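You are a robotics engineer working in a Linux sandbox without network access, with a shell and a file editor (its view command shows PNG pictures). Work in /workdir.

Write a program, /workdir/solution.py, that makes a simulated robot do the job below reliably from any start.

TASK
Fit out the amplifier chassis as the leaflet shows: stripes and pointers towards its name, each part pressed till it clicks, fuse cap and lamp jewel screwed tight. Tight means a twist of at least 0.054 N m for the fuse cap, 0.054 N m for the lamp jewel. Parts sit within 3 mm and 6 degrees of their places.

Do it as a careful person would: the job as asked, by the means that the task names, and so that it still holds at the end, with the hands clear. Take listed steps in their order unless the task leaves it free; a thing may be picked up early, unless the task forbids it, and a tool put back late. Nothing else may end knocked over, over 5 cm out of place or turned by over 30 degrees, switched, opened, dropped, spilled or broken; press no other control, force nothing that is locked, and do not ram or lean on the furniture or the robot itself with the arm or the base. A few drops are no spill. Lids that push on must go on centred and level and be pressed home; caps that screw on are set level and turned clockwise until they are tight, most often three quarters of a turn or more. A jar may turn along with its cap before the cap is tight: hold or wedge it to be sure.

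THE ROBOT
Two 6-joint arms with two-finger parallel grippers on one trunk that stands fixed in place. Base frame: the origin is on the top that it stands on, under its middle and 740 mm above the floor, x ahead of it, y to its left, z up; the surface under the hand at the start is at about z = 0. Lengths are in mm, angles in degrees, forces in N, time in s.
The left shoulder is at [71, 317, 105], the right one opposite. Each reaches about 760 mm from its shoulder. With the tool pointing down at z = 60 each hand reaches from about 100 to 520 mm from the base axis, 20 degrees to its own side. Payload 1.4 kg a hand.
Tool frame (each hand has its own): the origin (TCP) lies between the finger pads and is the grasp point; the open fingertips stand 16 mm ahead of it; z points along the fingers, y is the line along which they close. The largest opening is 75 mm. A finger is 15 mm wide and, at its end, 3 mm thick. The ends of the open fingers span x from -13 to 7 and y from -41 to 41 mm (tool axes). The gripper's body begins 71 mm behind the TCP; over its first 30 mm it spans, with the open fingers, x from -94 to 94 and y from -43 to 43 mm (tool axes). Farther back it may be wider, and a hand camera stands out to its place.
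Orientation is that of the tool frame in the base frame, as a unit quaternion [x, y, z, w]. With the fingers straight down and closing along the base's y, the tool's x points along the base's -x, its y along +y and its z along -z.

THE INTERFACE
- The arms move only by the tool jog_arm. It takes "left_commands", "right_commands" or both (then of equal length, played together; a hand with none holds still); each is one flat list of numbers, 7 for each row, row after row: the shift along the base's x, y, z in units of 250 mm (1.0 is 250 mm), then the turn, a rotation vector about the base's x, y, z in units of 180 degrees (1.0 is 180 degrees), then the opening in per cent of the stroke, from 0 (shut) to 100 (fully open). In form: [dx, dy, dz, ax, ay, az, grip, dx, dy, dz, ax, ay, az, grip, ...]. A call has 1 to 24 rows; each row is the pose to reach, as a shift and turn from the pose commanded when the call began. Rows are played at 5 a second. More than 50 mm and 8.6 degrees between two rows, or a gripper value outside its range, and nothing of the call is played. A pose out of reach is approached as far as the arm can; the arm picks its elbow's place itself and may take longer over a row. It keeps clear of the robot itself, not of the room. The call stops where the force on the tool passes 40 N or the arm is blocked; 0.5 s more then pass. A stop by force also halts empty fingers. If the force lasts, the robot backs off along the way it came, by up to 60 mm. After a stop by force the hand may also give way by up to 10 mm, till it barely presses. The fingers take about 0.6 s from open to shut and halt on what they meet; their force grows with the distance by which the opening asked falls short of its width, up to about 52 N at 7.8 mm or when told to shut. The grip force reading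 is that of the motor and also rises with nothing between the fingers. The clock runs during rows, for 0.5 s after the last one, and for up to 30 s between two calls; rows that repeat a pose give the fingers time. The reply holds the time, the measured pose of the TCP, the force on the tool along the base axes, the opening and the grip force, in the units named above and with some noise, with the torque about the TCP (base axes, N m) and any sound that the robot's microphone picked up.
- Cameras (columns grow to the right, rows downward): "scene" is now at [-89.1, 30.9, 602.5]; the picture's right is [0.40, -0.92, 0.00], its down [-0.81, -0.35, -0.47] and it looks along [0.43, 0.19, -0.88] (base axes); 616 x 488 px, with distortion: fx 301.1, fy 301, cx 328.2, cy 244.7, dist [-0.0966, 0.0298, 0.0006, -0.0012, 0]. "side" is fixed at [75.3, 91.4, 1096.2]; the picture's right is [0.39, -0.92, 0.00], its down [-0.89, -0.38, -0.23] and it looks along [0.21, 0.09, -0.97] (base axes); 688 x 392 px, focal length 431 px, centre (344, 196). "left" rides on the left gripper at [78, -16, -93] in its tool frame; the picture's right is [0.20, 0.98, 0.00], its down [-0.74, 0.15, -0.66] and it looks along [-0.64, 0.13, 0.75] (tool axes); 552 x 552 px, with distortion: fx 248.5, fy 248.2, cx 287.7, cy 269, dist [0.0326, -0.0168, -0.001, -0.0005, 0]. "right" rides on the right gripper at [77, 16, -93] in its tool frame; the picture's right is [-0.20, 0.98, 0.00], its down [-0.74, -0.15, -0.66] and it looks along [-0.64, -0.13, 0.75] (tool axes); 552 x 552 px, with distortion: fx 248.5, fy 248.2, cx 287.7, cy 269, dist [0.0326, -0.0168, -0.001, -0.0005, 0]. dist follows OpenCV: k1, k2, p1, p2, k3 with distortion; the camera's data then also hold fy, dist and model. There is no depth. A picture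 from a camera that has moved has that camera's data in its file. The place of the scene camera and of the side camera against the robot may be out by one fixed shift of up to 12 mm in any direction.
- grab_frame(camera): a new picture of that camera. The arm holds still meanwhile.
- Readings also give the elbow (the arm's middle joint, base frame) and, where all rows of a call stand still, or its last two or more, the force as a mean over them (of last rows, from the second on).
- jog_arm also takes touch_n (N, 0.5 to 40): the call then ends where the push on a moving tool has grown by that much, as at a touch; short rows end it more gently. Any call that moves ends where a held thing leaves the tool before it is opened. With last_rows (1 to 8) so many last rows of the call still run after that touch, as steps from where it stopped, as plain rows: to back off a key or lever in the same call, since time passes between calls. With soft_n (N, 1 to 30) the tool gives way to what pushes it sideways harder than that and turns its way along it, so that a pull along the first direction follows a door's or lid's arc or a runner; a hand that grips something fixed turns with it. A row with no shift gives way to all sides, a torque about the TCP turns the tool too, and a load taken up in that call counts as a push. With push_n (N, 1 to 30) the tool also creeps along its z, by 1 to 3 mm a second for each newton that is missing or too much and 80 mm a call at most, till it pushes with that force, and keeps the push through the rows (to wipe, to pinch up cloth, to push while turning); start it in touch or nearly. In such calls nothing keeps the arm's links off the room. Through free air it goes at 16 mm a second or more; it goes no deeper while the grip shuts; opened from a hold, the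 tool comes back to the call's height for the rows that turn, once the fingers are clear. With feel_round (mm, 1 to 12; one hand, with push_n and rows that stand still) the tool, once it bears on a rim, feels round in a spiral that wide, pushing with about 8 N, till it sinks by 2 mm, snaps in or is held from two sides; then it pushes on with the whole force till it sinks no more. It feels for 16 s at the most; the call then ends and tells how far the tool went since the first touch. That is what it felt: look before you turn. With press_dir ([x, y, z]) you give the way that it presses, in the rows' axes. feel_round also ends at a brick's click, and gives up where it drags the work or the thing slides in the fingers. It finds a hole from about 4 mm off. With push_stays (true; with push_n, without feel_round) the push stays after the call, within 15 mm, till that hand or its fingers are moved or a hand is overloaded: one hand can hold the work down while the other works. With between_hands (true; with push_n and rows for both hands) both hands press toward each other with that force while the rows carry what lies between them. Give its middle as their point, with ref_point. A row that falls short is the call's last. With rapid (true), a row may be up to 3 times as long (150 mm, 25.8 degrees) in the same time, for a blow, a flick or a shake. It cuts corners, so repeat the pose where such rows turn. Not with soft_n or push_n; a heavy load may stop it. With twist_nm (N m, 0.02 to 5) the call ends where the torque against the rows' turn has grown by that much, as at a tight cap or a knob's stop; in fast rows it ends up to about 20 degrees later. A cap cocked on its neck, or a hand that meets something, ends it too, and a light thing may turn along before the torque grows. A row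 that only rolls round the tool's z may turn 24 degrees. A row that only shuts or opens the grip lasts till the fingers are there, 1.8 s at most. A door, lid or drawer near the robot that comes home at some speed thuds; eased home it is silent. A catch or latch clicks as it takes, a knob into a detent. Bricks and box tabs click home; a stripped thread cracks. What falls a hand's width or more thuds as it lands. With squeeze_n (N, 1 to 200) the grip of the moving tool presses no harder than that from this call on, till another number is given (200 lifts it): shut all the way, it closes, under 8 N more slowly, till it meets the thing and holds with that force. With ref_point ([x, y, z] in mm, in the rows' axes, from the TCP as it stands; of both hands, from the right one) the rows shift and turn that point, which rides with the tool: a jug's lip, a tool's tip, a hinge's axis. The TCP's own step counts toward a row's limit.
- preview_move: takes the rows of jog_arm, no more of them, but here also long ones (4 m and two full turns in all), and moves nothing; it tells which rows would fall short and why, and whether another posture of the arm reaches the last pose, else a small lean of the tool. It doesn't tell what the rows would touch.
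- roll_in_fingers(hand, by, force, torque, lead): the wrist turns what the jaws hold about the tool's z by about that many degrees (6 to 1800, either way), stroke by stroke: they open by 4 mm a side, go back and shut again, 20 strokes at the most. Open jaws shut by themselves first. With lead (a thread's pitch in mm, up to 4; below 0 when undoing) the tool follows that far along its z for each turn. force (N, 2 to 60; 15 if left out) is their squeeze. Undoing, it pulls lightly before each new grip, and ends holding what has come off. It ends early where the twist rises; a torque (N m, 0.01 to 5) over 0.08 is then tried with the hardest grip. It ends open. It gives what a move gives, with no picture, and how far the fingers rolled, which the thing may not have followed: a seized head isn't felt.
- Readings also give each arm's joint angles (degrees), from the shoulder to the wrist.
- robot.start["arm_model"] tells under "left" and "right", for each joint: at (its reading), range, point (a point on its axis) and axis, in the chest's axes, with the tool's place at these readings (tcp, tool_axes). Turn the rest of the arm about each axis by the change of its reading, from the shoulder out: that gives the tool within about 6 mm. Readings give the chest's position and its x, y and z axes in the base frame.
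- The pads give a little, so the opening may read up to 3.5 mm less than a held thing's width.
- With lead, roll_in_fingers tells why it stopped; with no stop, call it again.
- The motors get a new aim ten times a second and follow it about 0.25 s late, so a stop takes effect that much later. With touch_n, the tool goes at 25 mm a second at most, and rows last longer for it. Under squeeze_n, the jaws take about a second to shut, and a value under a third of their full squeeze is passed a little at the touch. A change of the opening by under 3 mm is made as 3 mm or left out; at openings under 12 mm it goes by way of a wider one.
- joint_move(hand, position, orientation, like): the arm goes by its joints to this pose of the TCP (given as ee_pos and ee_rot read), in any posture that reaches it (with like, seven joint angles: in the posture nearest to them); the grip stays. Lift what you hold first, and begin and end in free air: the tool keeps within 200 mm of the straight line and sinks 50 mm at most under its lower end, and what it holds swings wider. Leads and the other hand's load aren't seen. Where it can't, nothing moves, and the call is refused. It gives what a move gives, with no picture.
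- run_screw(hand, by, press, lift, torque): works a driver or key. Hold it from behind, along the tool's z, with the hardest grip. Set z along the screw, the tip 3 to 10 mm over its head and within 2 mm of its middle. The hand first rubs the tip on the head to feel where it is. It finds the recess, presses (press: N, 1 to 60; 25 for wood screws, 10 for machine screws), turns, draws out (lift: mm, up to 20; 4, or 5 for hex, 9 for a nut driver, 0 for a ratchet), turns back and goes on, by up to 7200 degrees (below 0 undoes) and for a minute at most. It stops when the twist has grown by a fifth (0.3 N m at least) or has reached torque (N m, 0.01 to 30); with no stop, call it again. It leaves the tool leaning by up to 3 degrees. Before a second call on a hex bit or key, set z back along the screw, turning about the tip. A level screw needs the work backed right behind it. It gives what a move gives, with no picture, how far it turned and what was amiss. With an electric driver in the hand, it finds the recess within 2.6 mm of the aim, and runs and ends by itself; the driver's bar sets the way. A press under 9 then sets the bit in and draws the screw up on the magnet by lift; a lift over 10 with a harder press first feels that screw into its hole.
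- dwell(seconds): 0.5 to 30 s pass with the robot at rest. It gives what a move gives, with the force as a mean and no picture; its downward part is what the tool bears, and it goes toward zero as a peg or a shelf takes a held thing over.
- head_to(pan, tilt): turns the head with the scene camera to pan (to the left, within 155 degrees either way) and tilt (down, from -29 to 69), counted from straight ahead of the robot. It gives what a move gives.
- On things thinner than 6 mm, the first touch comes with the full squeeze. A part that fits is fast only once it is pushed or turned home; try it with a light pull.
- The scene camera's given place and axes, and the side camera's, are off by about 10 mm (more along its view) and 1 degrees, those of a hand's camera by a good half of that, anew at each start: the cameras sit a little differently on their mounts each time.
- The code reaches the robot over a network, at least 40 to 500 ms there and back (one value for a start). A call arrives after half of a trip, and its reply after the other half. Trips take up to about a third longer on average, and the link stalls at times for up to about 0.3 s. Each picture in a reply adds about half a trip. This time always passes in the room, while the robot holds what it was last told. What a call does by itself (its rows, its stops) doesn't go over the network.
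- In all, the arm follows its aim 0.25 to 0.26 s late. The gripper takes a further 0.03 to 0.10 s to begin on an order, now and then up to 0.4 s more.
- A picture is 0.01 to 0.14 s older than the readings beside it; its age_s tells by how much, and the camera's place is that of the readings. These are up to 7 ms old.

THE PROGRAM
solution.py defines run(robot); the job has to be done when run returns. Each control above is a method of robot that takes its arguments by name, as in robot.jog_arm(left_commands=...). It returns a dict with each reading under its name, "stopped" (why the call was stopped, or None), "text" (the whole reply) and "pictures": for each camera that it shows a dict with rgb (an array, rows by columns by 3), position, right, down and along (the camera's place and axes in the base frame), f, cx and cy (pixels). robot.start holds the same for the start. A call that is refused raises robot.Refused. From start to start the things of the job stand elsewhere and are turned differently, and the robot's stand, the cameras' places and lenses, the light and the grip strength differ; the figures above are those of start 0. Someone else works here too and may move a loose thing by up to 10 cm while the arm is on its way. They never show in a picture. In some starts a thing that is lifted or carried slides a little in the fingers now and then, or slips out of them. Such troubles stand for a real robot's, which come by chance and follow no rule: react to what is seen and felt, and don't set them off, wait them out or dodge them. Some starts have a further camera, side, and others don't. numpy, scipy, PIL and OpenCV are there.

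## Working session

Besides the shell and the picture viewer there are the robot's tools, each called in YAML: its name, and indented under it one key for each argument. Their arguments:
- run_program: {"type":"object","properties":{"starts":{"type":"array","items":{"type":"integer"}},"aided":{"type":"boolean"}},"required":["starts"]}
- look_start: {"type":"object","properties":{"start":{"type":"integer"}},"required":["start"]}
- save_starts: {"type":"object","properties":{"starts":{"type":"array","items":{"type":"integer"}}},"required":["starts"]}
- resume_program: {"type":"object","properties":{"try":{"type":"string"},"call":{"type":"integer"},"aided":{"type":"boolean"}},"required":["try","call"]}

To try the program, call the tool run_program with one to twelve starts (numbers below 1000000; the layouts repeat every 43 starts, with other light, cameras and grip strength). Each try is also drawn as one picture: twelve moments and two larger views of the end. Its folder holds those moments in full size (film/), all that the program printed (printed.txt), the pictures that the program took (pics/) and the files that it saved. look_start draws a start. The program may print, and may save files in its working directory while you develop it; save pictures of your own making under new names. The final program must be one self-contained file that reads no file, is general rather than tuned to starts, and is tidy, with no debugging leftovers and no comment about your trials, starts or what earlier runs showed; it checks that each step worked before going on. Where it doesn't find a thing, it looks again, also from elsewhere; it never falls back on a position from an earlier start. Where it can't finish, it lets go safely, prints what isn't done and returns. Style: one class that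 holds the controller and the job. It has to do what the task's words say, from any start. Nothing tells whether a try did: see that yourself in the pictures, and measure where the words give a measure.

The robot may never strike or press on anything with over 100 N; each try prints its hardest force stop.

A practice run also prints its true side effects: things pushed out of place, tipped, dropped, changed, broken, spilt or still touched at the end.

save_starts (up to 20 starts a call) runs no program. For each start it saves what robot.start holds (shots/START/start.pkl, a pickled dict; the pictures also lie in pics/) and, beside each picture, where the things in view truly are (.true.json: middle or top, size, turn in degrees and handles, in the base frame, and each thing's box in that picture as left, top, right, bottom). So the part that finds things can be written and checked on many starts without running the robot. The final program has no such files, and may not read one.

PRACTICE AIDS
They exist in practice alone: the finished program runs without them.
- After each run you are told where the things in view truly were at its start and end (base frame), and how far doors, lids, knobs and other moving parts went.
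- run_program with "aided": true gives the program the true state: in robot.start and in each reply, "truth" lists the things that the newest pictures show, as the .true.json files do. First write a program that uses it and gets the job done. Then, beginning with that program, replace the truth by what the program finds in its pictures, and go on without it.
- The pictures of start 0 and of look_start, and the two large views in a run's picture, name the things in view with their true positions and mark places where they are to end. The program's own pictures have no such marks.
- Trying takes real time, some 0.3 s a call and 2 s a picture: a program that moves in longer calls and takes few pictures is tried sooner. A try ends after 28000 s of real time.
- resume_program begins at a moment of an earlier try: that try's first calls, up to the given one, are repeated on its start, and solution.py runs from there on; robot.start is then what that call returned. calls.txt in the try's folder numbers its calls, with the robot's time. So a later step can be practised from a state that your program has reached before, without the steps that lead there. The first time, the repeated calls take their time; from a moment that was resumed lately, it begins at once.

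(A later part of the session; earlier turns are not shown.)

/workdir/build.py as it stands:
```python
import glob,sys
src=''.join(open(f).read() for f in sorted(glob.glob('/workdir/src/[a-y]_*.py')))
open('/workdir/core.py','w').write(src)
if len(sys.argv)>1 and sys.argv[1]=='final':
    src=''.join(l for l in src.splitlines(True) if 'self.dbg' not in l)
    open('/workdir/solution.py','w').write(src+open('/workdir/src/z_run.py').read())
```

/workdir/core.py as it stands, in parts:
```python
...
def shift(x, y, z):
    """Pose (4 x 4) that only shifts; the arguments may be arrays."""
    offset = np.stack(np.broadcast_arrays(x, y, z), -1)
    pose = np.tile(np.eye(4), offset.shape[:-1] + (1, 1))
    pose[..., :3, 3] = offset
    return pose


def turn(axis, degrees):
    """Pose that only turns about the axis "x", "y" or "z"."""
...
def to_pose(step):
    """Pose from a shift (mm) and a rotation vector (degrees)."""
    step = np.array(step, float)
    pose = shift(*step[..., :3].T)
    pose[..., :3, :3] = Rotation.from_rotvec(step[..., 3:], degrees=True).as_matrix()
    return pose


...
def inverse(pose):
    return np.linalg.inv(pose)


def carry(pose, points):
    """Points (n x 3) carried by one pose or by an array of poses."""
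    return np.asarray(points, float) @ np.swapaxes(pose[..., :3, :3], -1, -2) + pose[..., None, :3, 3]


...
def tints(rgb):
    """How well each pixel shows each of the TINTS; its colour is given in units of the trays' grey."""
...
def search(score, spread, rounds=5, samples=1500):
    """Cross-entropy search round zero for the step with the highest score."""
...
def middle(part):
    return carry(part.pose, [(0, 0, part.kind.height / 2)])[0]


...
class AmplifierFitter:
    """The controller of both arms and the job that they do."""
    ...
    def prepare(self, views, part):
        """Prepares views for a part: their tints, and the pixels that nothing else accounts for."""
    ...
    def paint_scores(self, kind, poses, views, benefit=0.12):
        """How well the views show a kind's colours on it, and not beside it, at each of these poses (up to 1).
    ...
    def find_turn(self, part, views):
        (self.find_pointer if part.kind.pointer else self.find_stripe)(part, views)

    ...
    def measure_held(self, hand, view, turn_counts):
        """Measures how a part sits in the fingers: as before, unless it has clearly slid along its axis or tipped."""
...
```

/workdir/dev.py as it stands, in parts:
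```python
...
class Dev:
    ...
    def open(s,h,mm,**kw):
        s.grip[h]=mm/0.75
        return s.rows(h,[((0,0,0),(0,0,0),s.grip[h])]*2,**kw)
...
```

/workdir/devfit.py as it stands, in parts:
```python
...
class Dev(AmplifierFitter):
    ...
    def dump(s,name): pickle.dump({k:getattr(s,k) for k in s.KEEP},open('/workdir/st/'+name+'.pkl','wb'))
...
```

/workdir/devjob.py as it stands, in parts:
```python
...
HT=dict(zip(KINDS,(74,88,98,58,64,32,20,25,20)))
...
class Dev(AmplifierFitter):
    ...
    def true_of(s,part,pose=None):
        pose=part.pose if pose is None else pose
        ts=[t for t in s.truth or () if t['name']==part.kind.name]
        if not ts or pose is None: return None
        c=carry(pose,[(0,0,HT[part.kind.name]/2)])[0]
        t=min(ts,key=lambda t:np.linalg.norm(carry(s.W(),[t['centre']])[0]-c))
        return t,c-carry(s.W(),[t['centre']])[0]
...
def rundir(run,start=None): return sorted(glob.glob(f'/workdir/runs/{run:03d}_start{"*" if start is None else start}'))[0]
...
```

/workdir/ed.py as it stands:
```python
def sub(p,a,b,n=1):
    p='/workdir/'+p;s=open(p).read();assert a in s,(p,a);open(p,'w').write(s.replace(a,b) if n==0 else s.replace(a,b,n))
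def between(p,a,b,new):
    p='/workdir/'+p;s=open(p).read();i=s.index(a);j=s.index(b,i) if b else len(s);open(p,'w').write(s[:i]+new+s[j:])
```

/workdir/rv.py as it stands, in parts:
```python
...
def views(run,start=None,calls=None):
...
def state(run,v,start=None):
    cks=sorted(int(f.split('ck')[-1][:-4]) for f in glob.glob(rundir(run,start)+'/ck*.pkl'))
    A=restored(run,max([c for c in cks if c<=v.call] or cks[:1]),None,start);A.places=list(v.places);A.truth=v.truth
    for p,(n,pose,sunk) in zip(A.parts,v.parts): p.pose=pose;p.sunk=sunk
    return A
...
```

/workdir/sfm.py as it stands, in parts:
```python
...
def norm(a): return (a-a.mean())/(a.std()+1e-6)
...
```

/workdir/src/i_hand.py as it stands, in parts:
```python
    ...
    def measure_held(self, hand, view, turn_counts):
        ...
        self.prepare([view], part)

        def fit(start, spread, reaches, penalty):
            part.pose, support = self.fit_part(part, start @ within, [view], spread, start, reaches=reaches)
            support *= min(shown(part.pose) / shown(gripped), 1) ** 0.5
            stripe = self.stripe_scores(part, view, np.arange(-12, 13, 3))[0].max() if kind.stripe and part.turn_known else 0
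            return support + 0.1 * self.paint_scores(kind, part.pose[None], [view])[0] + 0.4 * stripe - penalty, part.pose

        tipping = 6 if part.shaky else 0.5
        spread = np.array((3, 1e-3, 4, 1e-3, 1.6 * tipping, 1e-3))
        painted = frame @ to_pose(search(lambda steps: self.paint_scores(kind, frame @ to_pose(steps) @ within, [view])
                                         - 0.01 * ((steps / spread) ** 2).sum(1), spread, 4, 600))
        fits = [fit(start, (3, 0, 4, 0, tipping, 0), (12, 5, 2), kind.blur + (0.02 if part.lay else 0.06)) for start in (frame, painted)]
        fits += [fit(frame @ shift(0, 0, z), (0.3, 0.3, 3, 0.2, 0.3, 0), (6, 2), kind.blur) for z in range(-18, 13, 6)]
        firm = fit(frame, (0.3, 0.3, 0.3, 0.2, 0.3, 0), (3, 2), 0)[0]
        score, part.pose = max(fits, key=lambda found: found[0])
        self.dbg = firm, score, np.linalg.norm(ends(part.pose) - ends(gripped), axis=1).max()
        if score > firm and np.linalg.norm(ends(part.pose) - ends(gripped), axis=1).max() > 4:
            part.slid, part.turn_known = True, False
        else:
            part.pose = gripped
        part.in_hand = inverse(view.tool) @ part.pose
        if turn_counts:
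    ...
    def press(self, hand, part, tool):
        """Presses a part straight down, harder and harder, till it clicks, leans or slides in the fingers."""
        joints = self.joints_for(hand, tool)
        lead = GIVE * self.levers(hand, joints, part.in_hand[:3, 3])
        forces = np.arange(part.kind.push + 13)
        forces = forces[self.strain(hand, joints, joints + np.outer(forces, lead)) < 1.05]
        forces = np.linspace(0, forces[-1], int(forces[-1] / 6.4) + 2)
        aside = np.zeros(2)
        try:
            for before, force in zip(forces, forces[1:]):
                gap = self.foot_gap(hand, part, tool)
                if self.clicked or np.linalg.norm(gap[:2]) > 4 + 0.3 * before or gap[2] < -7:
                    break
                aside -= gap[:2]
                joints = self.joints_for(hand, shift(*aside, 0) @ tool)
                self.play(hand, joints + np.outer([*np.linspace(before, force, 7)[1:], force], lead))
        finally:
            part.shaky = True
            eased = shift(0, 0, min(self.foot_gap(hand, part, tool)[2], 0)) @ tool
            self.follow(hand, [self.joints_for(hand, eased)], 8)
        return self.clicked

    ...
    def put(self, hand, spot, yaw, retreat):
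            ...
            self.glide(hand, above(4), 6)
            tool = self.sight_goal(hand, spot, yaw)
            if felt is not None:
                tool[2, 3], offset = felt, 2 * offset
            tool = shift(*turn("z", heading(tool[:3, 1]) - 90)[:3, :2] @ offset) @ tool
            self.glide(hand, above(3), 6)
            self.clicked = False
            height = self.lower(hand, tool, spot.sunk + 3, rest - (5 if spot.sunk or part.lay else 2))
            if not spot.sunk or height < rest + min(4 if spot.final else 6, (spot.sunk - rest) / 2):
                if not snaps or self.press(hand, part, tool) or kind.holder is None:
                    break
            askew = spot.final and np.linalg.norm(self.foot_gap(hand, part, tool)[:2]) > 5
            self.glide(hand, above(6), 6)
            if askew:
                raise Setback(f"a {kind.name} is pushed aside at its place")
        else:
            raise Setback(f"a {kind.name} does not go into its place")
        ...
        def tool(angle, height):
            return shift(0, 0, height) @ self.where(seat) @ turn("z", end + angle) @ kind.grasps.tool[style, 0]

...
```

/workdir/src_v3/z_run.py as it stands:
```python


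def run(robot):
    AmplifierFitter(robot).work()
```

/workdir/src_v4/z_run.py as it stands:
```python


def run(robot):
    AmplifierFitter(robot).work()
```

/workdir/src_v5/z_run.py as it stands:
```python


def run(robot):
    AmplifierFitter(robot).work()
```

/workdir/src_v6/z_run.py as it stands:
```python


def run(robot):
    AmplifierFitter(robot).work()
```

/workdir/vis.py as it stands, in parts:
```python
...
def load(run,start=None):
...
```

View /workdir/v/a.png

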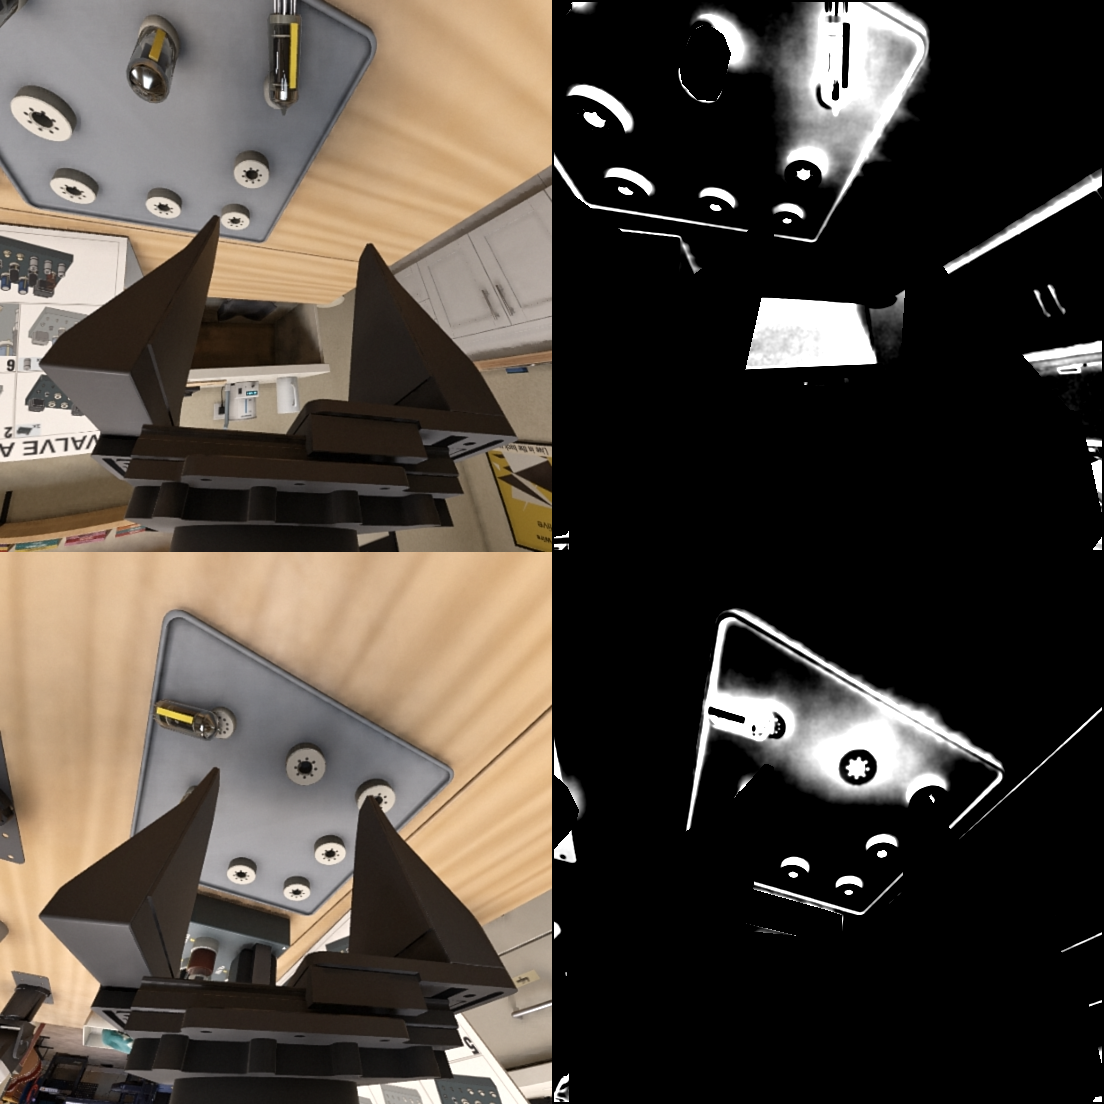

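```bash
cd /workdir && sed -n '/^def paint_dabs/,/^def [a-oq-z]/p' src/c_math.py; cat mklying.py mkheld.py; ls -la *.pkl; grep -n "grey_level" src/*.py | cut -c1-200; cat src/f_see.py | sed -n 1,120p
```

```text
def paint_dabs(kind):
    """Where a kind's colours show and where not: towards the eye, aside, height, tint, share of the score."""
    radii, heights = np.transpose(kind.profile)
    dabs = []
    for radius, low, high, tint in kind.paints:
        levels = np.linspace(low, high, 2 + int((high - low) / 14))
        share = 0.5 / len(levels) / len(kind.paints)
        for z, side in product(levels, (-1, 1)):
            beside = np.interp(z, heights, radii) + 7
            dabs.append((0.85 * radius, side * 0.5 * radius, z, TINTS.index(tint), share))
            dabs.append((0, side * beside, min(z, kind.height - 4), TINTS.index(tint), -share / 2))
    return np.array(dabs, np.float32)


def ways_to_hold(kind, styles):
"""poses of toppled parts in the chassis frame, from the stored survey views"""
from rv import *
out={}
for st in STARTS:
    A,V,truth,W=data(st)
    A.kinds=KS;A.parts=[];A.seats=[];A.holders=[];A.lay_out();A.greys={h:[] for h in HANDS}
    for v in V: v.grey_level=A.grey_level(v)
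    for p in A.parts: p.pose=A.where(p.slot);A.note_support(p)
    near=lambda p:[v for v in V if v.hand==p.slot.landmark][-5:]
    miss=[p for p in A.parts if not A.measure(p,near(p))]
    for p in miss: A.lose(p)
    for p in miss:
        T=A.best_match(p,near(p),p.last,280);p.pose=T
        if T is None: print(st,p.kind.name,'none');continue
        L=inverse(A.chassis)@T;c=carry(L,[(0,0,HT[p.kind.name]/2)])[0]
        print(st,p.kind.name,f1(c+[0,0,50]),'axis',round(heading(L[:3,2])),'tilt',round(np.degrees(np.arccos(L[2,2]))))
        out.setdefault(st,{})[A.parts.index(p) if 0 else [k for k,q in enumerate(A.parts) if q is p][0]]=L
pickle.dump(out,open('lying.pkl','wb'))
# held views with the truth, for the benchmark of slides
from rv import *
import re,sys
out=[]
for run in (30,32,33):
  for d in sorted(glob.glob(f'runs/{run:03d}_start*')):
    st=int(d.split('start')[1])
    if not glob.glob(d+'/views.pkl'): continue
    H={};lay=False
    for l in open(d+'/log.txt'):
        m=re.search(r'PICK.* tilt (\S+)',l.split('|')[0])
        if m: lay=float(m[1])>20
        m=re.match(r' *(\d+).*held (.*?) at \[(.*?)\] yaw (\S+) tilt (\S+) .*err \[(.*?)\] true yaw (\S+) tilt (\S+)',l)
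        if m and float(m[8])<1.5: H[int(m[1])]=(m[2],lay,float(m[7]))
    for v in views(run,st,H):
        name,lay,yaw=H[v.call];t=nearest(v,name)
        v.name,v.lay,v.tag=name,lay,f'{run}:{st}/{v.call}'
        v.true=shift(*carry(v.W,[t['centre']])[0])@turn('z',yaw+heading(v.W[:3,0]))@shift(0,0,-devjob.HT[name]/2)
        v.rgb=v.rgb.astype(np.uint8);v.free=v.free.astype(np.uint8);del v.grey,v.gradients,v.truth
        out.append(v)
pickle.dump(out,open('held.pkl','wb'));print(len(out))
-rw-r--r-- 1 agent agent 229761616 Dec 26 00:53 close.pkl
-rw-r--r-- 1 agent agent 138455531 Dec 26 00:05 data.pkl
-rw-r--r-- 1 agent agent    609637 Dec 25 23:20 fm.pkl
-rw-r--r-- 1 agent agent 369274573 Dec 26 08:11 fuse.pkl
-rw-r--r-- 1 agent agent  24395689 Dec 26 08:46 fuse2.pkl
-rw-r--r-- 1 agent agent 512000283 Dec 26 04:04 held.pkl
-rw-r--r-- 1 agent agent   1575885 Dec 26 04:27 hyp.pkl
-rw-r--r-- 1 agent agent  87472807 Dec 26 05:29 knobs.pkl
-rw-r--r-- 1 agent agent      3363 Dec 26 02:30 lying.pkl
-rw-r--r-- 1 agent agent      4831 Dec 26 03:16 pairs.pkl
-rw-r--r-- 1 agent agent      4172 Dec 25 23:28 poses6.pkl
-rw-r--r-- 1 agent agent   4302038 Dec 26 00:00 prof.pkl
-rw-r--r-- 1 agent agent    617332 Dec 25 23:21 sfm.pkl
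-rw-r--r-- 1 agent agent     86537 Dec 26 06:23 stripes.pkl
-rw-r--r-- 1 agent agent  38420842 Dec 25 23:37 views6.pkl
src/f_see.py:27:        view.grey_level = self.grey_level(view)
src/f_see.py:36:    def grey_level(self, view):
src/f_see.py:202:        red, _, blue = cv2.split(cv2.GaussianBlur(view.rgb / view.grey_level, (0, 0), 0.6))
src/g_find.py:79:                view.tints = tints(view.rgb / view.grey_level)

    # ------------------------------------------------------------ placing the cameras

    def make_view(self, picture):
        axes = Rotation.from_matrix(np.array([picture["right"], picture["down"], picture["along"]]).T)
        pose = shift(*picture["position"])
        pose[:3, :3] = axes.as_matrix()
        rgb = np.asarray(picture["rgb"], np.float32)
        return SimpleNamespace(
            pose=pose, rgb=rgb, grey=rgb.mean(2), gradients=gradients(rgb), free=np.ones(rgb.shape[:2], np.float32),
            focal=np.array([picture["f"], picture.get("fy", picture["f"])]), fixes={}, marks=0,
            centre=np.array([picture["cx"], picture["cy"]]), dist=picture.get("dist", np.zeros(5)))

    def grab(self, camera):
        return self.make_view(self.robot.grab_frame(camera=camera)["pictures"][camera])

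    def hand_view(self, hand):
        """A picture from a hand's camera, placed by the arm's readings and calibration."""
        view = self.grab(hand)
        self.mount.setdefault(hand, inverse(self.read[hand]) @ view.pose)
        self.read[hand] = view.pose @ inverse(self.mount[hand])
        view.hand, view.joints, view.opening = hand, self.joints(hand), self.reply[hand + "_opening"]
        self.place_view(view)
        if hand not in self.finger_fix and self.held[hand] is None:
            self.fit_fingers(view)
        self.mask_gripper(view)
        view.grey_level = self.grey_level(view)
        return view

    def steady_view(self, hand):
        """A view from the resting hand, placed exactly by the chassis and the trays where it shows them."""
        view = self.hand_view(hand)
        self.anchor(view)
        return view

    def grey_level(self, view):
        """The colour that the trays' grey has in a view, as its exposure changes from picture to picture."""
        def shown(name, half_x, half_y, height):
            points = carry(self.place(name), level_grid((0, 0, height), half_x, half_y, 10).reshape(-1, 3))
            return sample(view.rgb, project(view, points[in_sight(view, points) & ~self.behind_chassis(view, points)])) + 1

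        floors = np.vstack([shown(side, 110, 110, TRAY_FLOOR) for side in HANDS])
        greys = self.greys[view.hand]
        if len(floors) > 50:
            greys.append(np.median(floors, 0))
        usual = np.median(greys, 0) if greys else np.full(3, 110.0)
        levels = np.concatenate([floors[:, 1], shown("chassis", 100, 140, 0.5)[:, 1] / CHASSIS_SHADE])
        return (usual * (np.median(levels) / usual[1] if len(levels) > 30 else 1)).astype(np.float32)

    def anchor(self, view):
        """Finds the landmarks in a view and improves the calibration by them."""
        known = sum(fix.hand == view.hand for fix in self.fixes)
        spread = np.repeat([(14, 3), (6, 1.2), (4, 0.8), (3, 0.6), (2, 0.4)][min(known, 4)], 3)
        if known < 4:
            self.sight_chassis(view, spread)
        self.fix_by_marks(view, spread, 4.0)
        self.fix_by_marks(view, spread, 2.0)
        if known or view.fixes:
            for side in HANDS:
                self.fix_by_tray(view, side, spread)
        if view.fixes:
            self.note_fixes(view)
            self.calibrate()
        self.place_view(view)

    def anchor_again(self, views):
        """Goes over earlier views once more, now that the calibration tells closely where their landmarks are."""
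        spread = np.repeat((2, 0.4), 3)
        self.fixes = [fix for fix in self.fixes if not any(fix.joints is view.joints for view in views)]
        for view in views:
            view.fixes = {}
            self.place_view(view)
            self.fix_by_marks(view, spread, 4.0)
            self.fix_by_marks(view, spread, 2.0)
            for side in HANDS:
                self.fix_by_tray(view, side, spread)
            if view.fixes:
                self.note_fixes(view)
        self.calibrate()
        for view in views:
            self.place_view(view)

    def place_view(self, view):
        """Sets the pose of a view from the arm's readings and from the landmarks found in it."""
        tool, mount = self.true_tool(view.hand, view.joints), self.camera_mount(view.hand)
        information, pull = np.diag(WOBBLE ** -2.0), np.zeros(6)
        for index, (seen, known) in view.fixes.items():
            information = information + known
            pull += known @ to_step(inverse(tool) @ self.places[index] @ seen @ inverse(mount))
        view.wobble = to_pose(np.linalg.solve(information, pull))
        view.tool = tool @ view.wobble
        view.pose = view.tool @ mount

    def finger_lines(self, hand, opening):
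        for outline, side in zip(FINGER_OUTLINES, (HANDS[hand], -HANDS[hand])):
            yield side, (outline + [0, opening / 2, 0]) * [1, side, 1]

    def mask_gripper(self, view):
        """Marks the pixels that the gripper leaves free."""
        shapes = [[(x, y, z) for x in (8, -62) for y in (-65, 65) for z in (-63, -130)]]
        for side, line in self.finger_lines(view.hand, view.opening):
            root = (FINGER_ROOT + [0, view.opening / 2, 0]) * [1, side, 1]
            shapes += [line[1:6], np.vstack([line[:2], line[5:], root])]
        for corners in shapes:
            pixels = np.round(project(view, carry(view.tool, corners))).astype(np.int32)
            cv2.fillConvexPoly(view.free, cv2.convexHull(pixels), 0)
        view.free = cv2.erode(view.free, np.ones((5, 5)), borderValue=0)

    def fit_fingers(self, view):
        """Finds from the open fingers' outline how the camera truly sits on the hand."""
        points, tangents = [], []
        for side, line in self.finger_lines(view.hand, view.opening):
            for a, b in zip(line, line[1:]):
                count = max(3, int(np.linalg.norm(b - a) / 2))
                points += list(a + (b - a) * (np.arange(count)[:, None] + 0.5) / count)
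                tangents += [unit(b - a) * side] * count
        nominal = view.pose @ inverse(self.mount[view.hand])
        step, information, support = fit_outline(
            lambda step: [(view, nominal @ to_pose(step), np.array(points), np.array(tangents), np.ones(len(points)))],
            CALIBRATION_SPREAD[6:12], (30, 12, 4, 2.5))
```

```bash
cd /workdir && for d in runs/0[2-4]*/; do [ -f $d/log.txt ] && grep -A3 -E "SETBACK.*(left the tool|slipped)" $d/log.txt | grep -E "SETBACK|LOCATE" | sed "s#^#$(basename $d) #" | cut -c1-130; done; ls runs | wc -l; grep -l "=== seat" runs/0[34]*/log.txt | wc -l; cat runs/0[34]*/log.txt | grep -c "  opening"; cat runs/0[34]*/log.txt | grep SLID | awk '{print $4}' | sort | uniq -c
```

```text
033_start10  252   598s SETBACK the left arm was stopped: stopped in row 6 (left hand): the held thing left the tool; the commande
033_start10  252   598s LOCATE power valve [-63.4 354.0 120.2]
033_start16  102   268s SETBACK the left arm was stopped: stopped in row 4 (left hand): the held thing left the tool; the commande
033_start16  102   268s LOCATE filter capacitor [10.4 398.8 61.0]
038_start10  207   490s SETBACK the left arm was stopped: stopped in row 5 (left hand): the held thing left the tool; the commande
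038_start10  207   490s LOCATE power valve [-6.7 386.7 78.6]
046_start97  184   411s SETBACK the left arm was stopped: stopped in row 7 (left hand): the held thing left the tool; the commande
046_start97  184   411s LOCATE filter capacitor [4.4 199.9 51.7]
99
58
1031
      7 control
     10 filter
      4 fuse
      2 lamp
     15 power
     11 preamp
     19 rectifier
      8 valve
```

```bash
cd /workdir && python3 - <<'E'
import re,glob,numpy as np,collections
R=collections.defaultdict(list)
for d in sorted(glob.glob('runs/*/log.txt')):
    run=int(d[5:8])
    if run<38: continue
    G=[];k=None
    for l in open(d):
        m=re.search(r'PICK (\w+) (.*?) at',l)
        if m: k=m[2]
        if 'lower [' in l: G=[]
        m=re.search(r'gap \[(.*?)\] F \[(.*?)\]',l)
        if m:
            v=[float(x) for x in (m[1]+' '+m[2]).split()]
            if not G or G[-1]!=v: G.append(v)
        m=re.search(r'press (True|False)',l)
        if m and G: R[k].append((m[1]=='True',np.array(G),d[5:-8],l.split()[0]));G=[]
for k,r in R.items():
    ok=[x for x in r if x[0]]
    print(k,len(r),'steps to snap',collections.Counter(len(x[1])-1 for x in ok))
    for i in range(1,5):
        v=[x[1][0,2]-x[1][i,2] for x in ok if len(x[1])>i+1]
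        if v: print('    sink after step',i,np.percentile(v,[0,10,50,90,100]).round(1),len(v))
    print('    start',np.percentile([x[1][0,2] for x in ok],[0,10,50,90,100]).round(1))
    for x in r:
        if not x[0]: print('    FAIL',x[2],x[3],x[1][:,2],np.hypot(*x[1][:,:2].T).round(0))
E
```

```text
filter capacitor 46 steps to snap Counter({3: 26, 4: 20})
    sink after step 1 [1.6 3.5 4.3 4.8 6. ] 46
    sink after step 2 [4.5 5.2 6.  6.8 8.4] 46
    sink after step 3 [6.2 6.6 7.6 8.5 9.3] 20
    start [7.7 8.2 9.  9.6 9.8]
power valve 46 steps to snap Counter({4: 40, 3: 6})
    sink after step 1 [3.2 3.9 4.4 4.8 5.1] 46
    sink after step 2 [4.7 5.3 5.8 6.5 7.1] 46
    sink after step 3 [6.3 6.5 7.5 8.2 8.8] 40
    start [ 7.4  8.7  9.4  9.9 10.5]
rectifier valve 27 steps to snap Counter({4: 16, 3: 8})
    sink after step 1 [1.7 3.1 4.2 4.7 5.2] 24
    sink after step 2 [2.9 4.7 5.8 6.4 6.6] 24
    sink after step 3 [6.  6.6 7.6 8.4 8.5] 16
    start [ 8.8  8.8  9.6 10.1 10.2]
    FAIL 040_start90 282 [ 9.7  5.3  3.8 -0. ] [ 2.  2.  3. 13.]
    FAIL 040_start90 328 [  9.7   5.3   3.8   0.3  -3.6  -5.2 -11.9] [2. 1. 3. 9. 7. 5. 4.]
    FAIL 040_start90 399 [10.3  6.2  4.4  0.6] [ 3.  3.  6. 15.]
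preamp valve 77 steps to snap Counter({3: 58, 4: 10})
    sink after step 1 [0.6 1.  1.3 1.7 1.8] 68
    sink after step 2 [2.3 2.7 3.2 3.6 3.9] 68
    sink after step 3 [4.4 4.7 5.2 5.6 6.1] 10
    start [5.1 5.6 6.2 6.6 7.2]
    FAIL 046_start94 449 [6.7] [4.]
    FAIL 047_start103 228 [7.4 6.8 6.3 4.6 3.4 1.4 1. ] [4. 3. 3. 2. 1. 3. 3.]
    FAIL 047_start104 317 [ 6.2  5.6  5.3  4.6  2.3 -4.  -5.5] [ 4.  2.  2.  1.  1.  8. 10.]
    FAIL 047_start99 322 [5.4 5.2 5.4 5.4 3.2 1.3 0.8] [1. 1. 0. 0. 1. 2. 2.]
    FAIL 047_start99 335 [5.  5.2 5.1 4.9 4.2 0.9 0.3] [2. 2. 2. 1. 1. 1. 2.]
    FAIL 047_start99 349 [4.9 4.9 4.7 4.8 2.6 0.4 0.2] [1. 1. 1. 1. 0. 2. 2.]
    FAIL 047_start99 363 [4.9 5.  5.1 5.  3.1 0.7 0.5] [1. 1. 1. 1. 0. 2. 2.]
    FAIL 047_start99 376 [4.9 4.8 4.7 4.7 3.  0.5 0.4] [2. 2. 2. 2. 1. 2. 2.]
    FAIL 047_start99 389 [ 4.4  4.2  4.4  4.3  2.2 -0.  -4.2] [2. 2. 1. 1. 1. 1. 5.]
valve shield 66 steps to snap Counter({4: 55, 5: 11})
    sink after step 1 [0.1 0.2 0.5 1.2 5.1] 66
    sink after step 2 [0.3 0.5 1.1 2.3 6.3] 66
    sink after step 3 [0.5 1.2 2.2 3.8 7.1] 66
    sink after step 4 [3.3 3.5 4.9 6.3 7.8] 11
    start [0.1 0.3 0.7 1.4 3.9]
control knob 69 steps to snap Counter({4: 44, 3: 25})
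    sink after step 1 [0.2 0.4 0.7 1.2 3.5] 69
    sink after step 2 [0.5 0.8 1.3 2.  4.2] 69
    sink after step 3 [0.8 1.4 2.  3.1 4.5] 44
    start [0.4 1.  1.5 2.  3.2]
```

```bash
cd /workdir && cat > treplay.py <<'E'
# replays measure_held over the stored held views of runs; prints the centre errors
from rv import *
import sys,re,collections,multiprocessing as mp,time
def one(job):
    run,st=job;d=rundir(run,st);ev=[];pick=None;lay=False;pressed=False;lastm=None
    for l in open(d+'/log.txt'):
        c=int(l.split()[0]) if l.split() and l.split()[0].isdigit() else 0
        m=re.search(r'PICK (\w+) (.*?) at .* tilt (\S+)',l.split('|')[0])
        if m: name=m[2];lay=float(m[3])>20
        if '  measure ' in l: lastm=c
        if '  opening' in l: pick=lastm;pressed=False
        if '  press ' in l: pressed=True
        m=re.match(r' *(\d+).*held (.*?) at \[(.*?)\] yaw (\S+) tilt (\S+) .*err \[(.*?)\] true yaw (\S+) tilt (\S+)',l)
        if m: ev.append((c,m[2],pick,lay,pressed))
    if KS_: ev=[e for e in ev if any(e[1].startswith(k) for k in KS_)]
    W={w['call']:w for w in pickle.load(open(d+'/views.pkl','rb'))};out=[];cur=None
    A=None
    for c,name,pick,lay,pressed in ev:
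        v=views(run,st,[c])[0]
        if A is None: A=state(run,v,st)
        A.places=list(v.places);A.truth=v.truth
        for p,(n,pose,sunk) in zip(A.parts,v.parts): p.pose=pose;p.sunk=sunk
        if pick!=cur:
            cur=pick;T=W[pick]['tool']
            part=min((p for p in A.parts if p.kind.name==name and p.pose is not None),key=lambda p:np.linalg.norm(middle(p)-T[:3,3]))
            ih=inverse(T)@part.pose;part.in_hand=shift(0,-ih[1,3],0)@ih;part.lay=lay;part.slid=False;part.turn_known=part.kind.pointed and not lay
        part.shaky=lay or pressed;part.sunk=0;part.spot=None
        A.held={h:None for h in HANDS};A.held[v.hand]=part
        g=part.in_hand;t0=time.process_time()
        AmplifierFitter.measure_held(A,v.hand,v,False)
        moved=np.abs((g-part.in_hand)[:3,3]).max()>0.1
        if part.kind.pointed and not lay: A.find_turn(part,[v]);part.in_hand=inverse(v.tool)@part.pose
        t=A.true_of(part)
        if t: out.append((name,f'{run}:{st}/{c}',lay,pressed,moved,t[1],float(np.degrees(np.arccos(min(1,(inverse(A.chassis)@part.pose)[2,2])))),t[0]['tilt'],A.dbg,time.process_time()-t0))
    return out
KS_=sys.argv[3:]
jobs=[(r,int(d.split('start')[1])) for r in map(int,sys.argv[1].split(',')) for d in sorted(glob.glob(f'runs/{r:03d}_start*')) if glob.glob(d+'/views.pkl')]
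with mp.Pool(2) as P: R=sum(P.map(one,jobs,1),[])
pickle.dump(R,open(sys.argv[2],'wb'))
E
cat > trep2.py <<'E'
import pickle,sys,numpy as np,collections
Rs=[pickle.load(open(f,'rb')) for f in sys.argv[1:]]
bad=lambda r:np.linalg.norm(r[5][:2])>(4 if r[2] else 2.8) or abs(r[5][2])>4 or abs(r[6]-r[7])>4.5
for R in Rs:
    c=collections.Counter();n=collections.Counter();m=collections.Counter()
    for r in R: k=r[0][:5]+('L' if r[2] else '');n[k]+=1;c[k]+=bad(r);m[k]+=r[4]
    print(' '.join(f'{k} {c[k]}/{m[k]}/{n[k]}' for k in sorted(n)),'cpu %.2f'%np.mean([r[9] for r in R]))
D=[{r[1]:r for r in R} for R in Rs]
for k in D[-1]:
    rs=[d[k] for d in D if k in d]
    if any(map(bad,rs)) and not (rs[0][2] and len(set(map(bad,rs)))==1):
        print(k,rs[0][0][:5],'L' if rs[0][2] else 'P' if rs[0][3] else '-','T',rs[0][7],*[f'| {"*" if r[4] else " "}{np.round(r[5]).astype(int)} t{r[6]:.0f} {r[8][0]:.2f} {r[8][1]:.2f}' for r in rs])
E
time python3 treplay.py 38,40,46,47 rep0.pkl 2>&1 | tail -5; python3 trep2.py rep0.pkl | cut -c1-150 | head -70
```

```text
Still running in the background as job /tmp/bash_jobs.1000/2176000cba0b (pid 14037).
```

```bash
cd /workdir && python3 - <<'E'
from ed import *
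between('src/i_hand.py','''        tipping = 6 if part.shaky else 0.5
''','''        firm = fit(frame''','''        fits = [fit(frame @ shift(0, 0, z), (0.3, 0.3, 3, 0.2, 0.3, 0), (6, 2), kind.blur) for z in range(-24, 13, 6)]
        if part.shaky:
            aside = 3 if part.lay else 1
            spread = np.array((aside, 1e-3, 4, 1e-3, 10, 1e-3))
            painted = to_pose(search(lambda steps: self.paint_scores(kind, frame @ to_pose(steps) @ within, [view])
                                     - 0.01 * ((steps / spread) ** 2).sum(1), spread, 4, 600))
            for start in (painted, *turn("y", np.arange(-24, 25, 8))):
                fits.append(fit(frame @ start, (aside, 0, 4, 0, 5, 0), (12, 5, 2), 0.1 if part.lay else 0.12))
''')
sub('src/i_hand.py','''                if self.clicked or np.linalg.norm(gap[:2]) > 4 + 0.3 * before or gap[2] < -7:
                    break
''','''                top = max(top, gap[2])
                beside = part.kind.holder and before > 10 and top - gap[2] < 1.6
                if self.clicked or beside or np.linalg.norm(gap[:2]) > 4 + 0.3 * before or gap[2] < -7:
                    break
''')
sub('src/i_hand.py','''        aside = np.zeros(2)
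        try:''','''        aside, top = np.zeros(2), -np.inf
        try:''')
sub('src/i_hand.py','''harder and harder, till it clicks, leans or slides in the fingers."""''','''harder and harder, till it clicks, leans or slides in the fingers.

        Pins that don't sink under a light push stand beside their holes; they are not forced."""''')
E
cat /tmp/bash_jobs.1000/2176000cba0b/stdout
```

```text
(no output)
```

```bash
cat /tmp/bash_jobs.1000/2176000cba0b/stdout /tmp/bash_jobs.1000/2176000cba0b/stderr
```

```text
contr 0/1/144 filte 0/6/94 filteL 2/0/38 fuse  2/1/63 fuse L 2/1/2 glass 0/0/44 lamp  0/0/32 power 0/1/94 powerL 6/3/20 pream 13/3/157 recti 7/4/72 re
38:11/413 pream - T 1 |  [ 3 -1  0] t0 0.56 0.48
38:11/416 pream - T 1 |  [ 3 -1  0] t0 0.54 0.44
38:42/533 valve - T 0 |  [ 2  1 -1] t0 0.33 0.28
40:89/488 fuse  - T 23 | *[-3 -3 -8] t0 0.18 0.29
40:89/491 fuse  - T 23 |  [-3 -2 -8] t0 0.40 0.34
40:90/287 recti P T 6 |  [ 2  0 -1] t0 0.65 0.63
40:90/293 recti P T 6 |  [ 2  0 -2] t0 0.65 0.65
40:90/335 recti P T 6 | *[ 2  6 -5] t8 0.39 0.62
40:90/342 recti P T 6 |  [ 2  6 -5] t8 0.75 0.70
40:90/348 recti P T 6 |  [ 2  7 -5] t8 0.75 0.70
40:90/355 recti P T 6 |  [ 2  6 -5] t8 0.74 0.71
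40:90/410 recti P T 5 |  [0 2 0] t0 0.77 0.71
40:91/506 valve - T 0 |  [-2 -2  0] t0 0.42 0.37
47:99/310 pream - T 1 | *[ 5  1 -1] t0 0.50 0.51
47:99/313 pream - T 1 |  [ 4  1 -1] t0 0.65 0.55
47:99/326 pream P T 1 |  [ 5  1 -2] t0 0.71 0.59
47:99/340 pream P T 3 |  [ 5  1 -2] t0 0.61 0.58
47:99/354 pream P T 3 |  [ 4  1 -2] t0 0.57 0.55
47:99/367 pream P T 3 |  [ 4  1 -2] t0 0.65 0.54
47:99/380 pream P T 3 |  [ 4  1 -3] t0 0.61 0.49
47:99/394 pream P T 20 |  [ 5  2 -5] t0 0.51 0.39
47:99/401 pream P T 20 |  [ 6  2 -6] t0 0.54 0.44
47:99/409 pream P T 20 |  [ 6  3 -6] t0 0.54 0.46
47:99/415 pream P T 20 |  [ 5  3 -5] t0 0.54 0.48

real	10m19.585s
user	19m29.444s
sys	0m4.930s
```

```bash
cd /workdir && python3 build.py && python3 - <<'E'
from ed import *
sub('treplay.py',"jobs=[(r,int(d.split('start')[1])) for r in map(int,sys.argv[1].split(',')) for d in sorted(glob.glob(f'runs/{r:03d}_start*')) if glob.glob(d+'/views.pkl')]",
"jobs=[(int(r),int(d.split('start')[1])) for r,_,s in (a.partition(':') for a in sys.argv[1].split(',')) for d in sorted(glob.glob(f'runs/{int(r):03d}_start{s or \"*\"}')) if glob.glob(d+'/views.pkl')]")
E
time python3 treplay.py 47:99,47:104,40:90,46:96,47:102,47:103 rep1.pkl 2>&1 | tail -5; python3 trep2.py rep0.pkl rep1.pkl | cut -c1-250 | head -70
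```

```text
contr 0/1/144 filte 0/6/94 filteL 2/0/38 fuse  2/1/63 fuse L 2/1/2 glass 0/0/44 lamp  0/0/32 power 0/1/94 powerL 6/3/20 pream 13/3/157 recti 7/4/72 rectiL 21/3/58 valve 2/2/170 cpu 1.14
contr 0/0/31 filte 0/4/24 fuse  0/0/16 glass 0/0/10 lamp  0/0/8 power 0/0/26 powerL 3/2/6 pream 5/3/54 recti 7/2/30 rectiL 15/2/26 valve 0/0/38 cpu 1.21
47:99/310 pream - T 1 | *[ 5  1 -1] t0 0.50 0.51 |  [0 1 4] t0 0.50 0.49
47:99/313 pream - T 1 |  [ 4  1 -1] t0 0.65 0.55 |  [0 0 4] t0 0.57 0.53
47:99/326 pream P T 1 |  [ 5  1 -2] t0 0.71 0.59 |  [0 0 3] t0 0.62 0.62
47:99/340 pream P T 3 |  [ 5  1 -2] t0 0.61 0.58 | *[2 1 0] t7 0.62 0.63
47:99/354 pream P T 3 |  [ 4  1 -2] t0 0.57 0.55 |  [1 0 0] t7 0.71 0.60
47:99/367 pream P T 3 |  [ 4  1 -2] t0 0.65 0.54 |  [2 0 0] t7 0.71 0.61
47:99/380 pream P T 3 |  [ 4  1 -3] t0 0.61 0.49 |  [ 1  1 -1] t7 0.74 0.63
47:99/394 pream P T 20 |  [ 5  2 -5] t0 0.51 0.39 |  [ 2  2 -3] t7 0.56 0.62
47:99/401 pream P T 20 |  [ 6  2 -6] t0 0.54 0.44 | *[1 1 0] t19 0.58 0.65
47:99/409 pream P T 20 |  [ 6  3 -6] t0 0.54 0.46 |  [1 2 0] t19 0.80 0.69
47:99/415 pream P T 20 |  [ 5  3 -5] t0 0.54 0.48 |  [0 2 0] t19 0.81 0.70
47:104/323 pream P T 16 | *[-1  1  1] t17 0.50 0.62 | *[0 5 1] t23 0.50 0.70
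47:104/329 pream P T 1 |  [0 1 1] t0 0.83 0.71 |  [ 0  4 -1] t6 0.76 0.71
40:90/287 recti P T 6 |  [ 2  0 -1] t0 0.65 0.63 |  [ 2  0 -1] t0 0.65 0.63
40:90/293 recti P T 6 |  [ 2  0 -2] t0 0.65 0.65 |  [ 2  0 -2] t0 0.65 0.65
40:90/335 recti P T 6 | *[ 2  6 -5] t8 0.39 0.62 | *[ 0  3 -5] t14 0.39 0.62
40:90/342 recti P T 6 |  [ 2  6 -5] t8 0.75 0.70 |  [ 0  3 -5] t14 0.73 0.69
40:90/348 recti P T 6 |  [ 2  7 -5] t8 0.75 0.70 |  [ 1  3 -5] t14 0.72 0.68
40:90/355 recti P T 6 |  [ 2  6 -5] t8 0.74 0.71 |  [ 0  3 -5] t14 0.71 0.68
40:90/410 recti P T 5 |  [0 2 0] t0 0.77 0.71 |  [0 2 0] t0 0.77 0.71
46:96/185 power L T 67 | *[-2  4 -1] t73 0.18 0.21 | *[0 1 1] t71 0.18 0.20
real	2m56.294s
user	5m35.886s
sys	0m0.993s
```

```bash
cd /workdir && python3 - <<'E'
from ed import *
sub('src/i_hand.py','''        finally:
            part.shaky = True
''','''        finally:
''')
sub('src/i_hand.py','''                aside -= gap[:2]
''','''                aside -= gap[:2]
                part.shaky |= force > 15
''')
sub('src/i_hand.py','''            if not spot.sunk or height < rest + min(4 if spot.final else 6, (spot.sunk - rest) / 2):''','''            if not spot.sunk or height - rest < (4.5 if snaps else min(4 if spot.final else 6, (spot.sunk - rest) / 2)):''')
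E
cat > t51.py <<'E'
# paint scores of preamps and shields at their true poses, old and new tint
from rv import *
import sys,collections,core
old=core.tints
def new(rgb):
    t=old(rgb);green=np.log(cv2.GaussianBlur(rgb[...,1],(0,0),1.0)+0.03)
    k=np.ones((K,K),np.uint8);around=cv2.morphologyEx(cv2.medianBlur(green,5),cv2.MORPH_CLOSE,k).clip(None,0)
    red,_,blue=cv2.split(np.log(cv2.GaussianBlur(rgb,(0,0),1.0)+0.03));ramp=lambda v,a,b:np.clip((v-a)/(b-a),0,1)
    t[1]=ramp(green-around,-0.08,-0.35)*(1-ramp(red-green,0.35,0.6))*(1-ramp(blue-red,0.25,0.5));return t
R=collections.defaultdict(list);ims=[]
for run,st in [(47,99),(47,100),(47,101),(46,93),(46,96),(46,97),(40,88),(40,90)]:
    d=rundir(run,st);calls=[]
    for l in open(d+'/log.txt'):
        if ('measure True' in l or ' held ' in l) and ('preamp' in l or 'shield' in l): calls.append((int(l.split()[0]),'preamp valve' if 'preamp' in l else 'valve shield',' held ' in l))
    calls=dict((c,(n,h)) for c,n,h in calls[::2])
    for v in views(run,st,calls):
        name,held=calls[v.call];A=state(run,v,st)
        ts=[t for t in v.truth if t['name']==name and t['tilt']<2]
        if not ts: continue
        t=min(ts,key=lambda t:np.linalg.norm(carry(v.W,[t['centre']])[0]-v.tool[:3,3]))
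        T=shift(*carry(v.W,[t['centre']])[0])@shift(0,0,-devjob.HT[name]/2)
        p=min((p for p in A.parts if p.kind.name==name and p.pose is not None),key=lambda p:-p.pose[2,3]*(p.sunk==0) if held else np.linalg.norm((p.pose-T)[:3,3]))
        for q in A.parts:
            if q is not p and q.pose is not None and np.linalg.norm((q.pose-T)[:3,3])<8: q.pose=None
        row=[]
        for f,K in ((old,0),(new,71),(new,101)):
            core.tints=f;vars(v).pop('tints',0);A.prepare([v],p);row.append(A.paint_scores(p.kind,T[None],[v],0.02)[0])
        R[name,held].append(row)
for k,r in R.items(): print(k,len(r),*[np.percentile(np.array(r)[:,i],[0,10,50]).round(2).tolist() for i in range(3)])
V=views(47,99,[451,455,463]);A=state(47,V[-1],99);p=A.parts[5]
for v in V:
    row=[]
    for f,K in ((old,0),(new,71),(new,101)):
        core.tints=f;vars(v).pop('tints',0);A.prepare([v],p);row.append(cv2.resize(np.float32(v.tints[1])*255*v.open,(400,400)))
    ims.append(np.hstack(row))
cv2.imwrite('v/a.png',np.vstack(ims).astype(np.uint8))
E
python3 build.py; time python3 t51.py
```

```text
Traceback (most recent call last):
  File "/workdir/t51.py", line 22, in <module>
    p=min((p for p in A.parts if p.kind.name==name and p.pose is not None),key=lambda p:-p.pose[2,3]*(p.sunk==0) if held else np.linalg.norm((p.pose-T)[:3,3]))
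ValueError: min() iterable argument is empty

real	0m1.290s
user	0m1.262s
sys	0m0.157s
```

View /workdir/v/a.png

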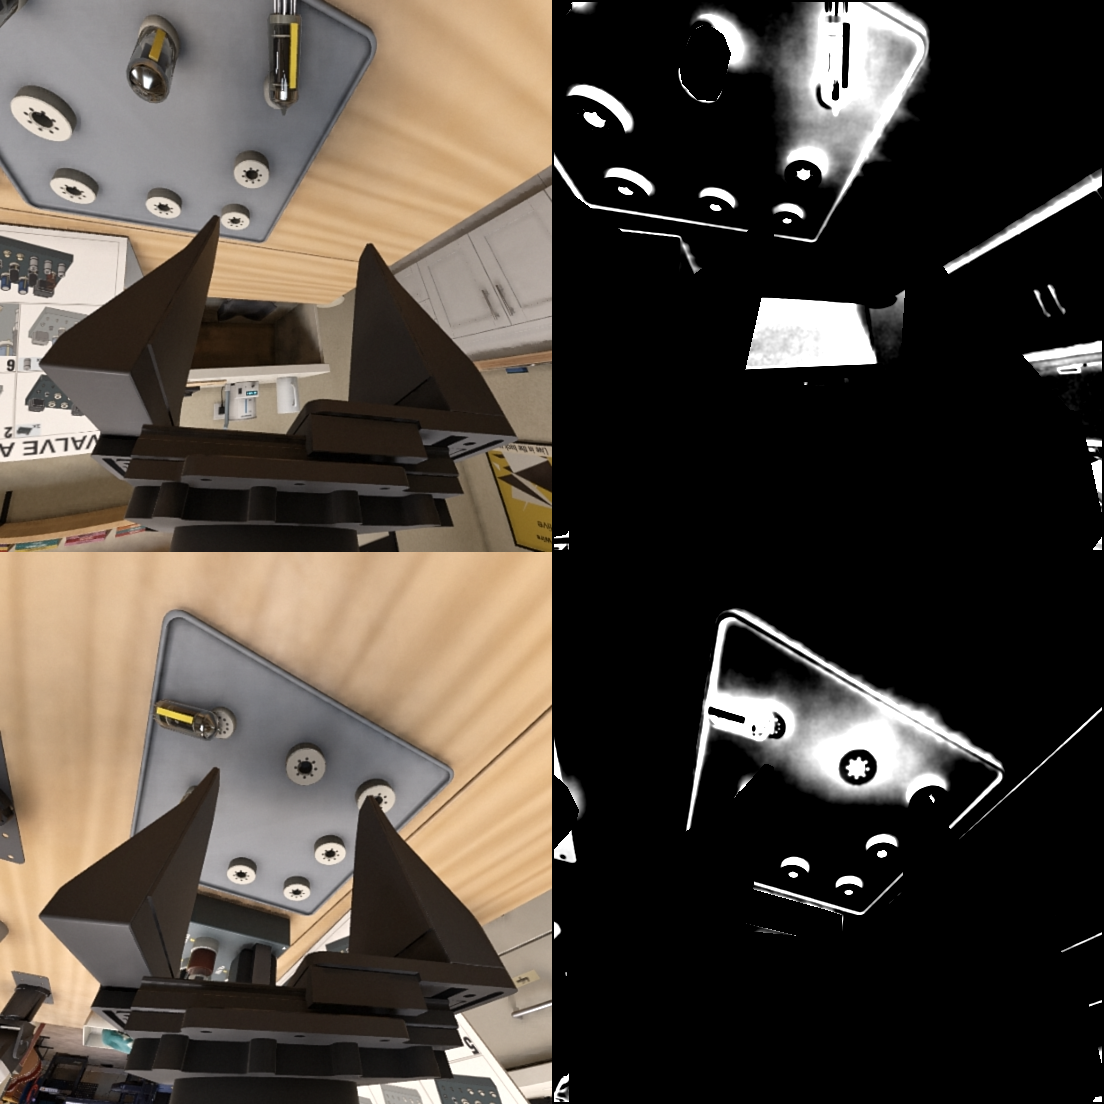

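```bash
cd /workdir && sed -i "s/^        ts=\[t for t in v.truth if t\['name'\]==name and t\['tilt'\]<2\]/&\n        if not any(p.kind.name==name and p.pose is not None for p in A.parts): continue/" t51.py && time python3 t51.py
```

```text
('preamp valve', False) 39 [0.31, 0.47, 0.64] [0.28, 0.42, 0.66] [0.28, 0.46, 0.66]
('preamp valve', True) 30 [0.03, 0.12, 0.38] [0.02, 0.1, 0.35] [0.03, 0.12, 0.38]
('valve shield', False) 34 [0.14, 0.42, 0.54] [0.13, 0.29, 0.44] [0.14, 0.31, 0.51]
('valve shield', True) 27 [-0.1, -0.02, 0.06] [-0.14, -0.03, 0.03] [-0.1, -0.02, 0.04]
real	0m31.226s
user	0m29.701s
sys	0m0.847s
```

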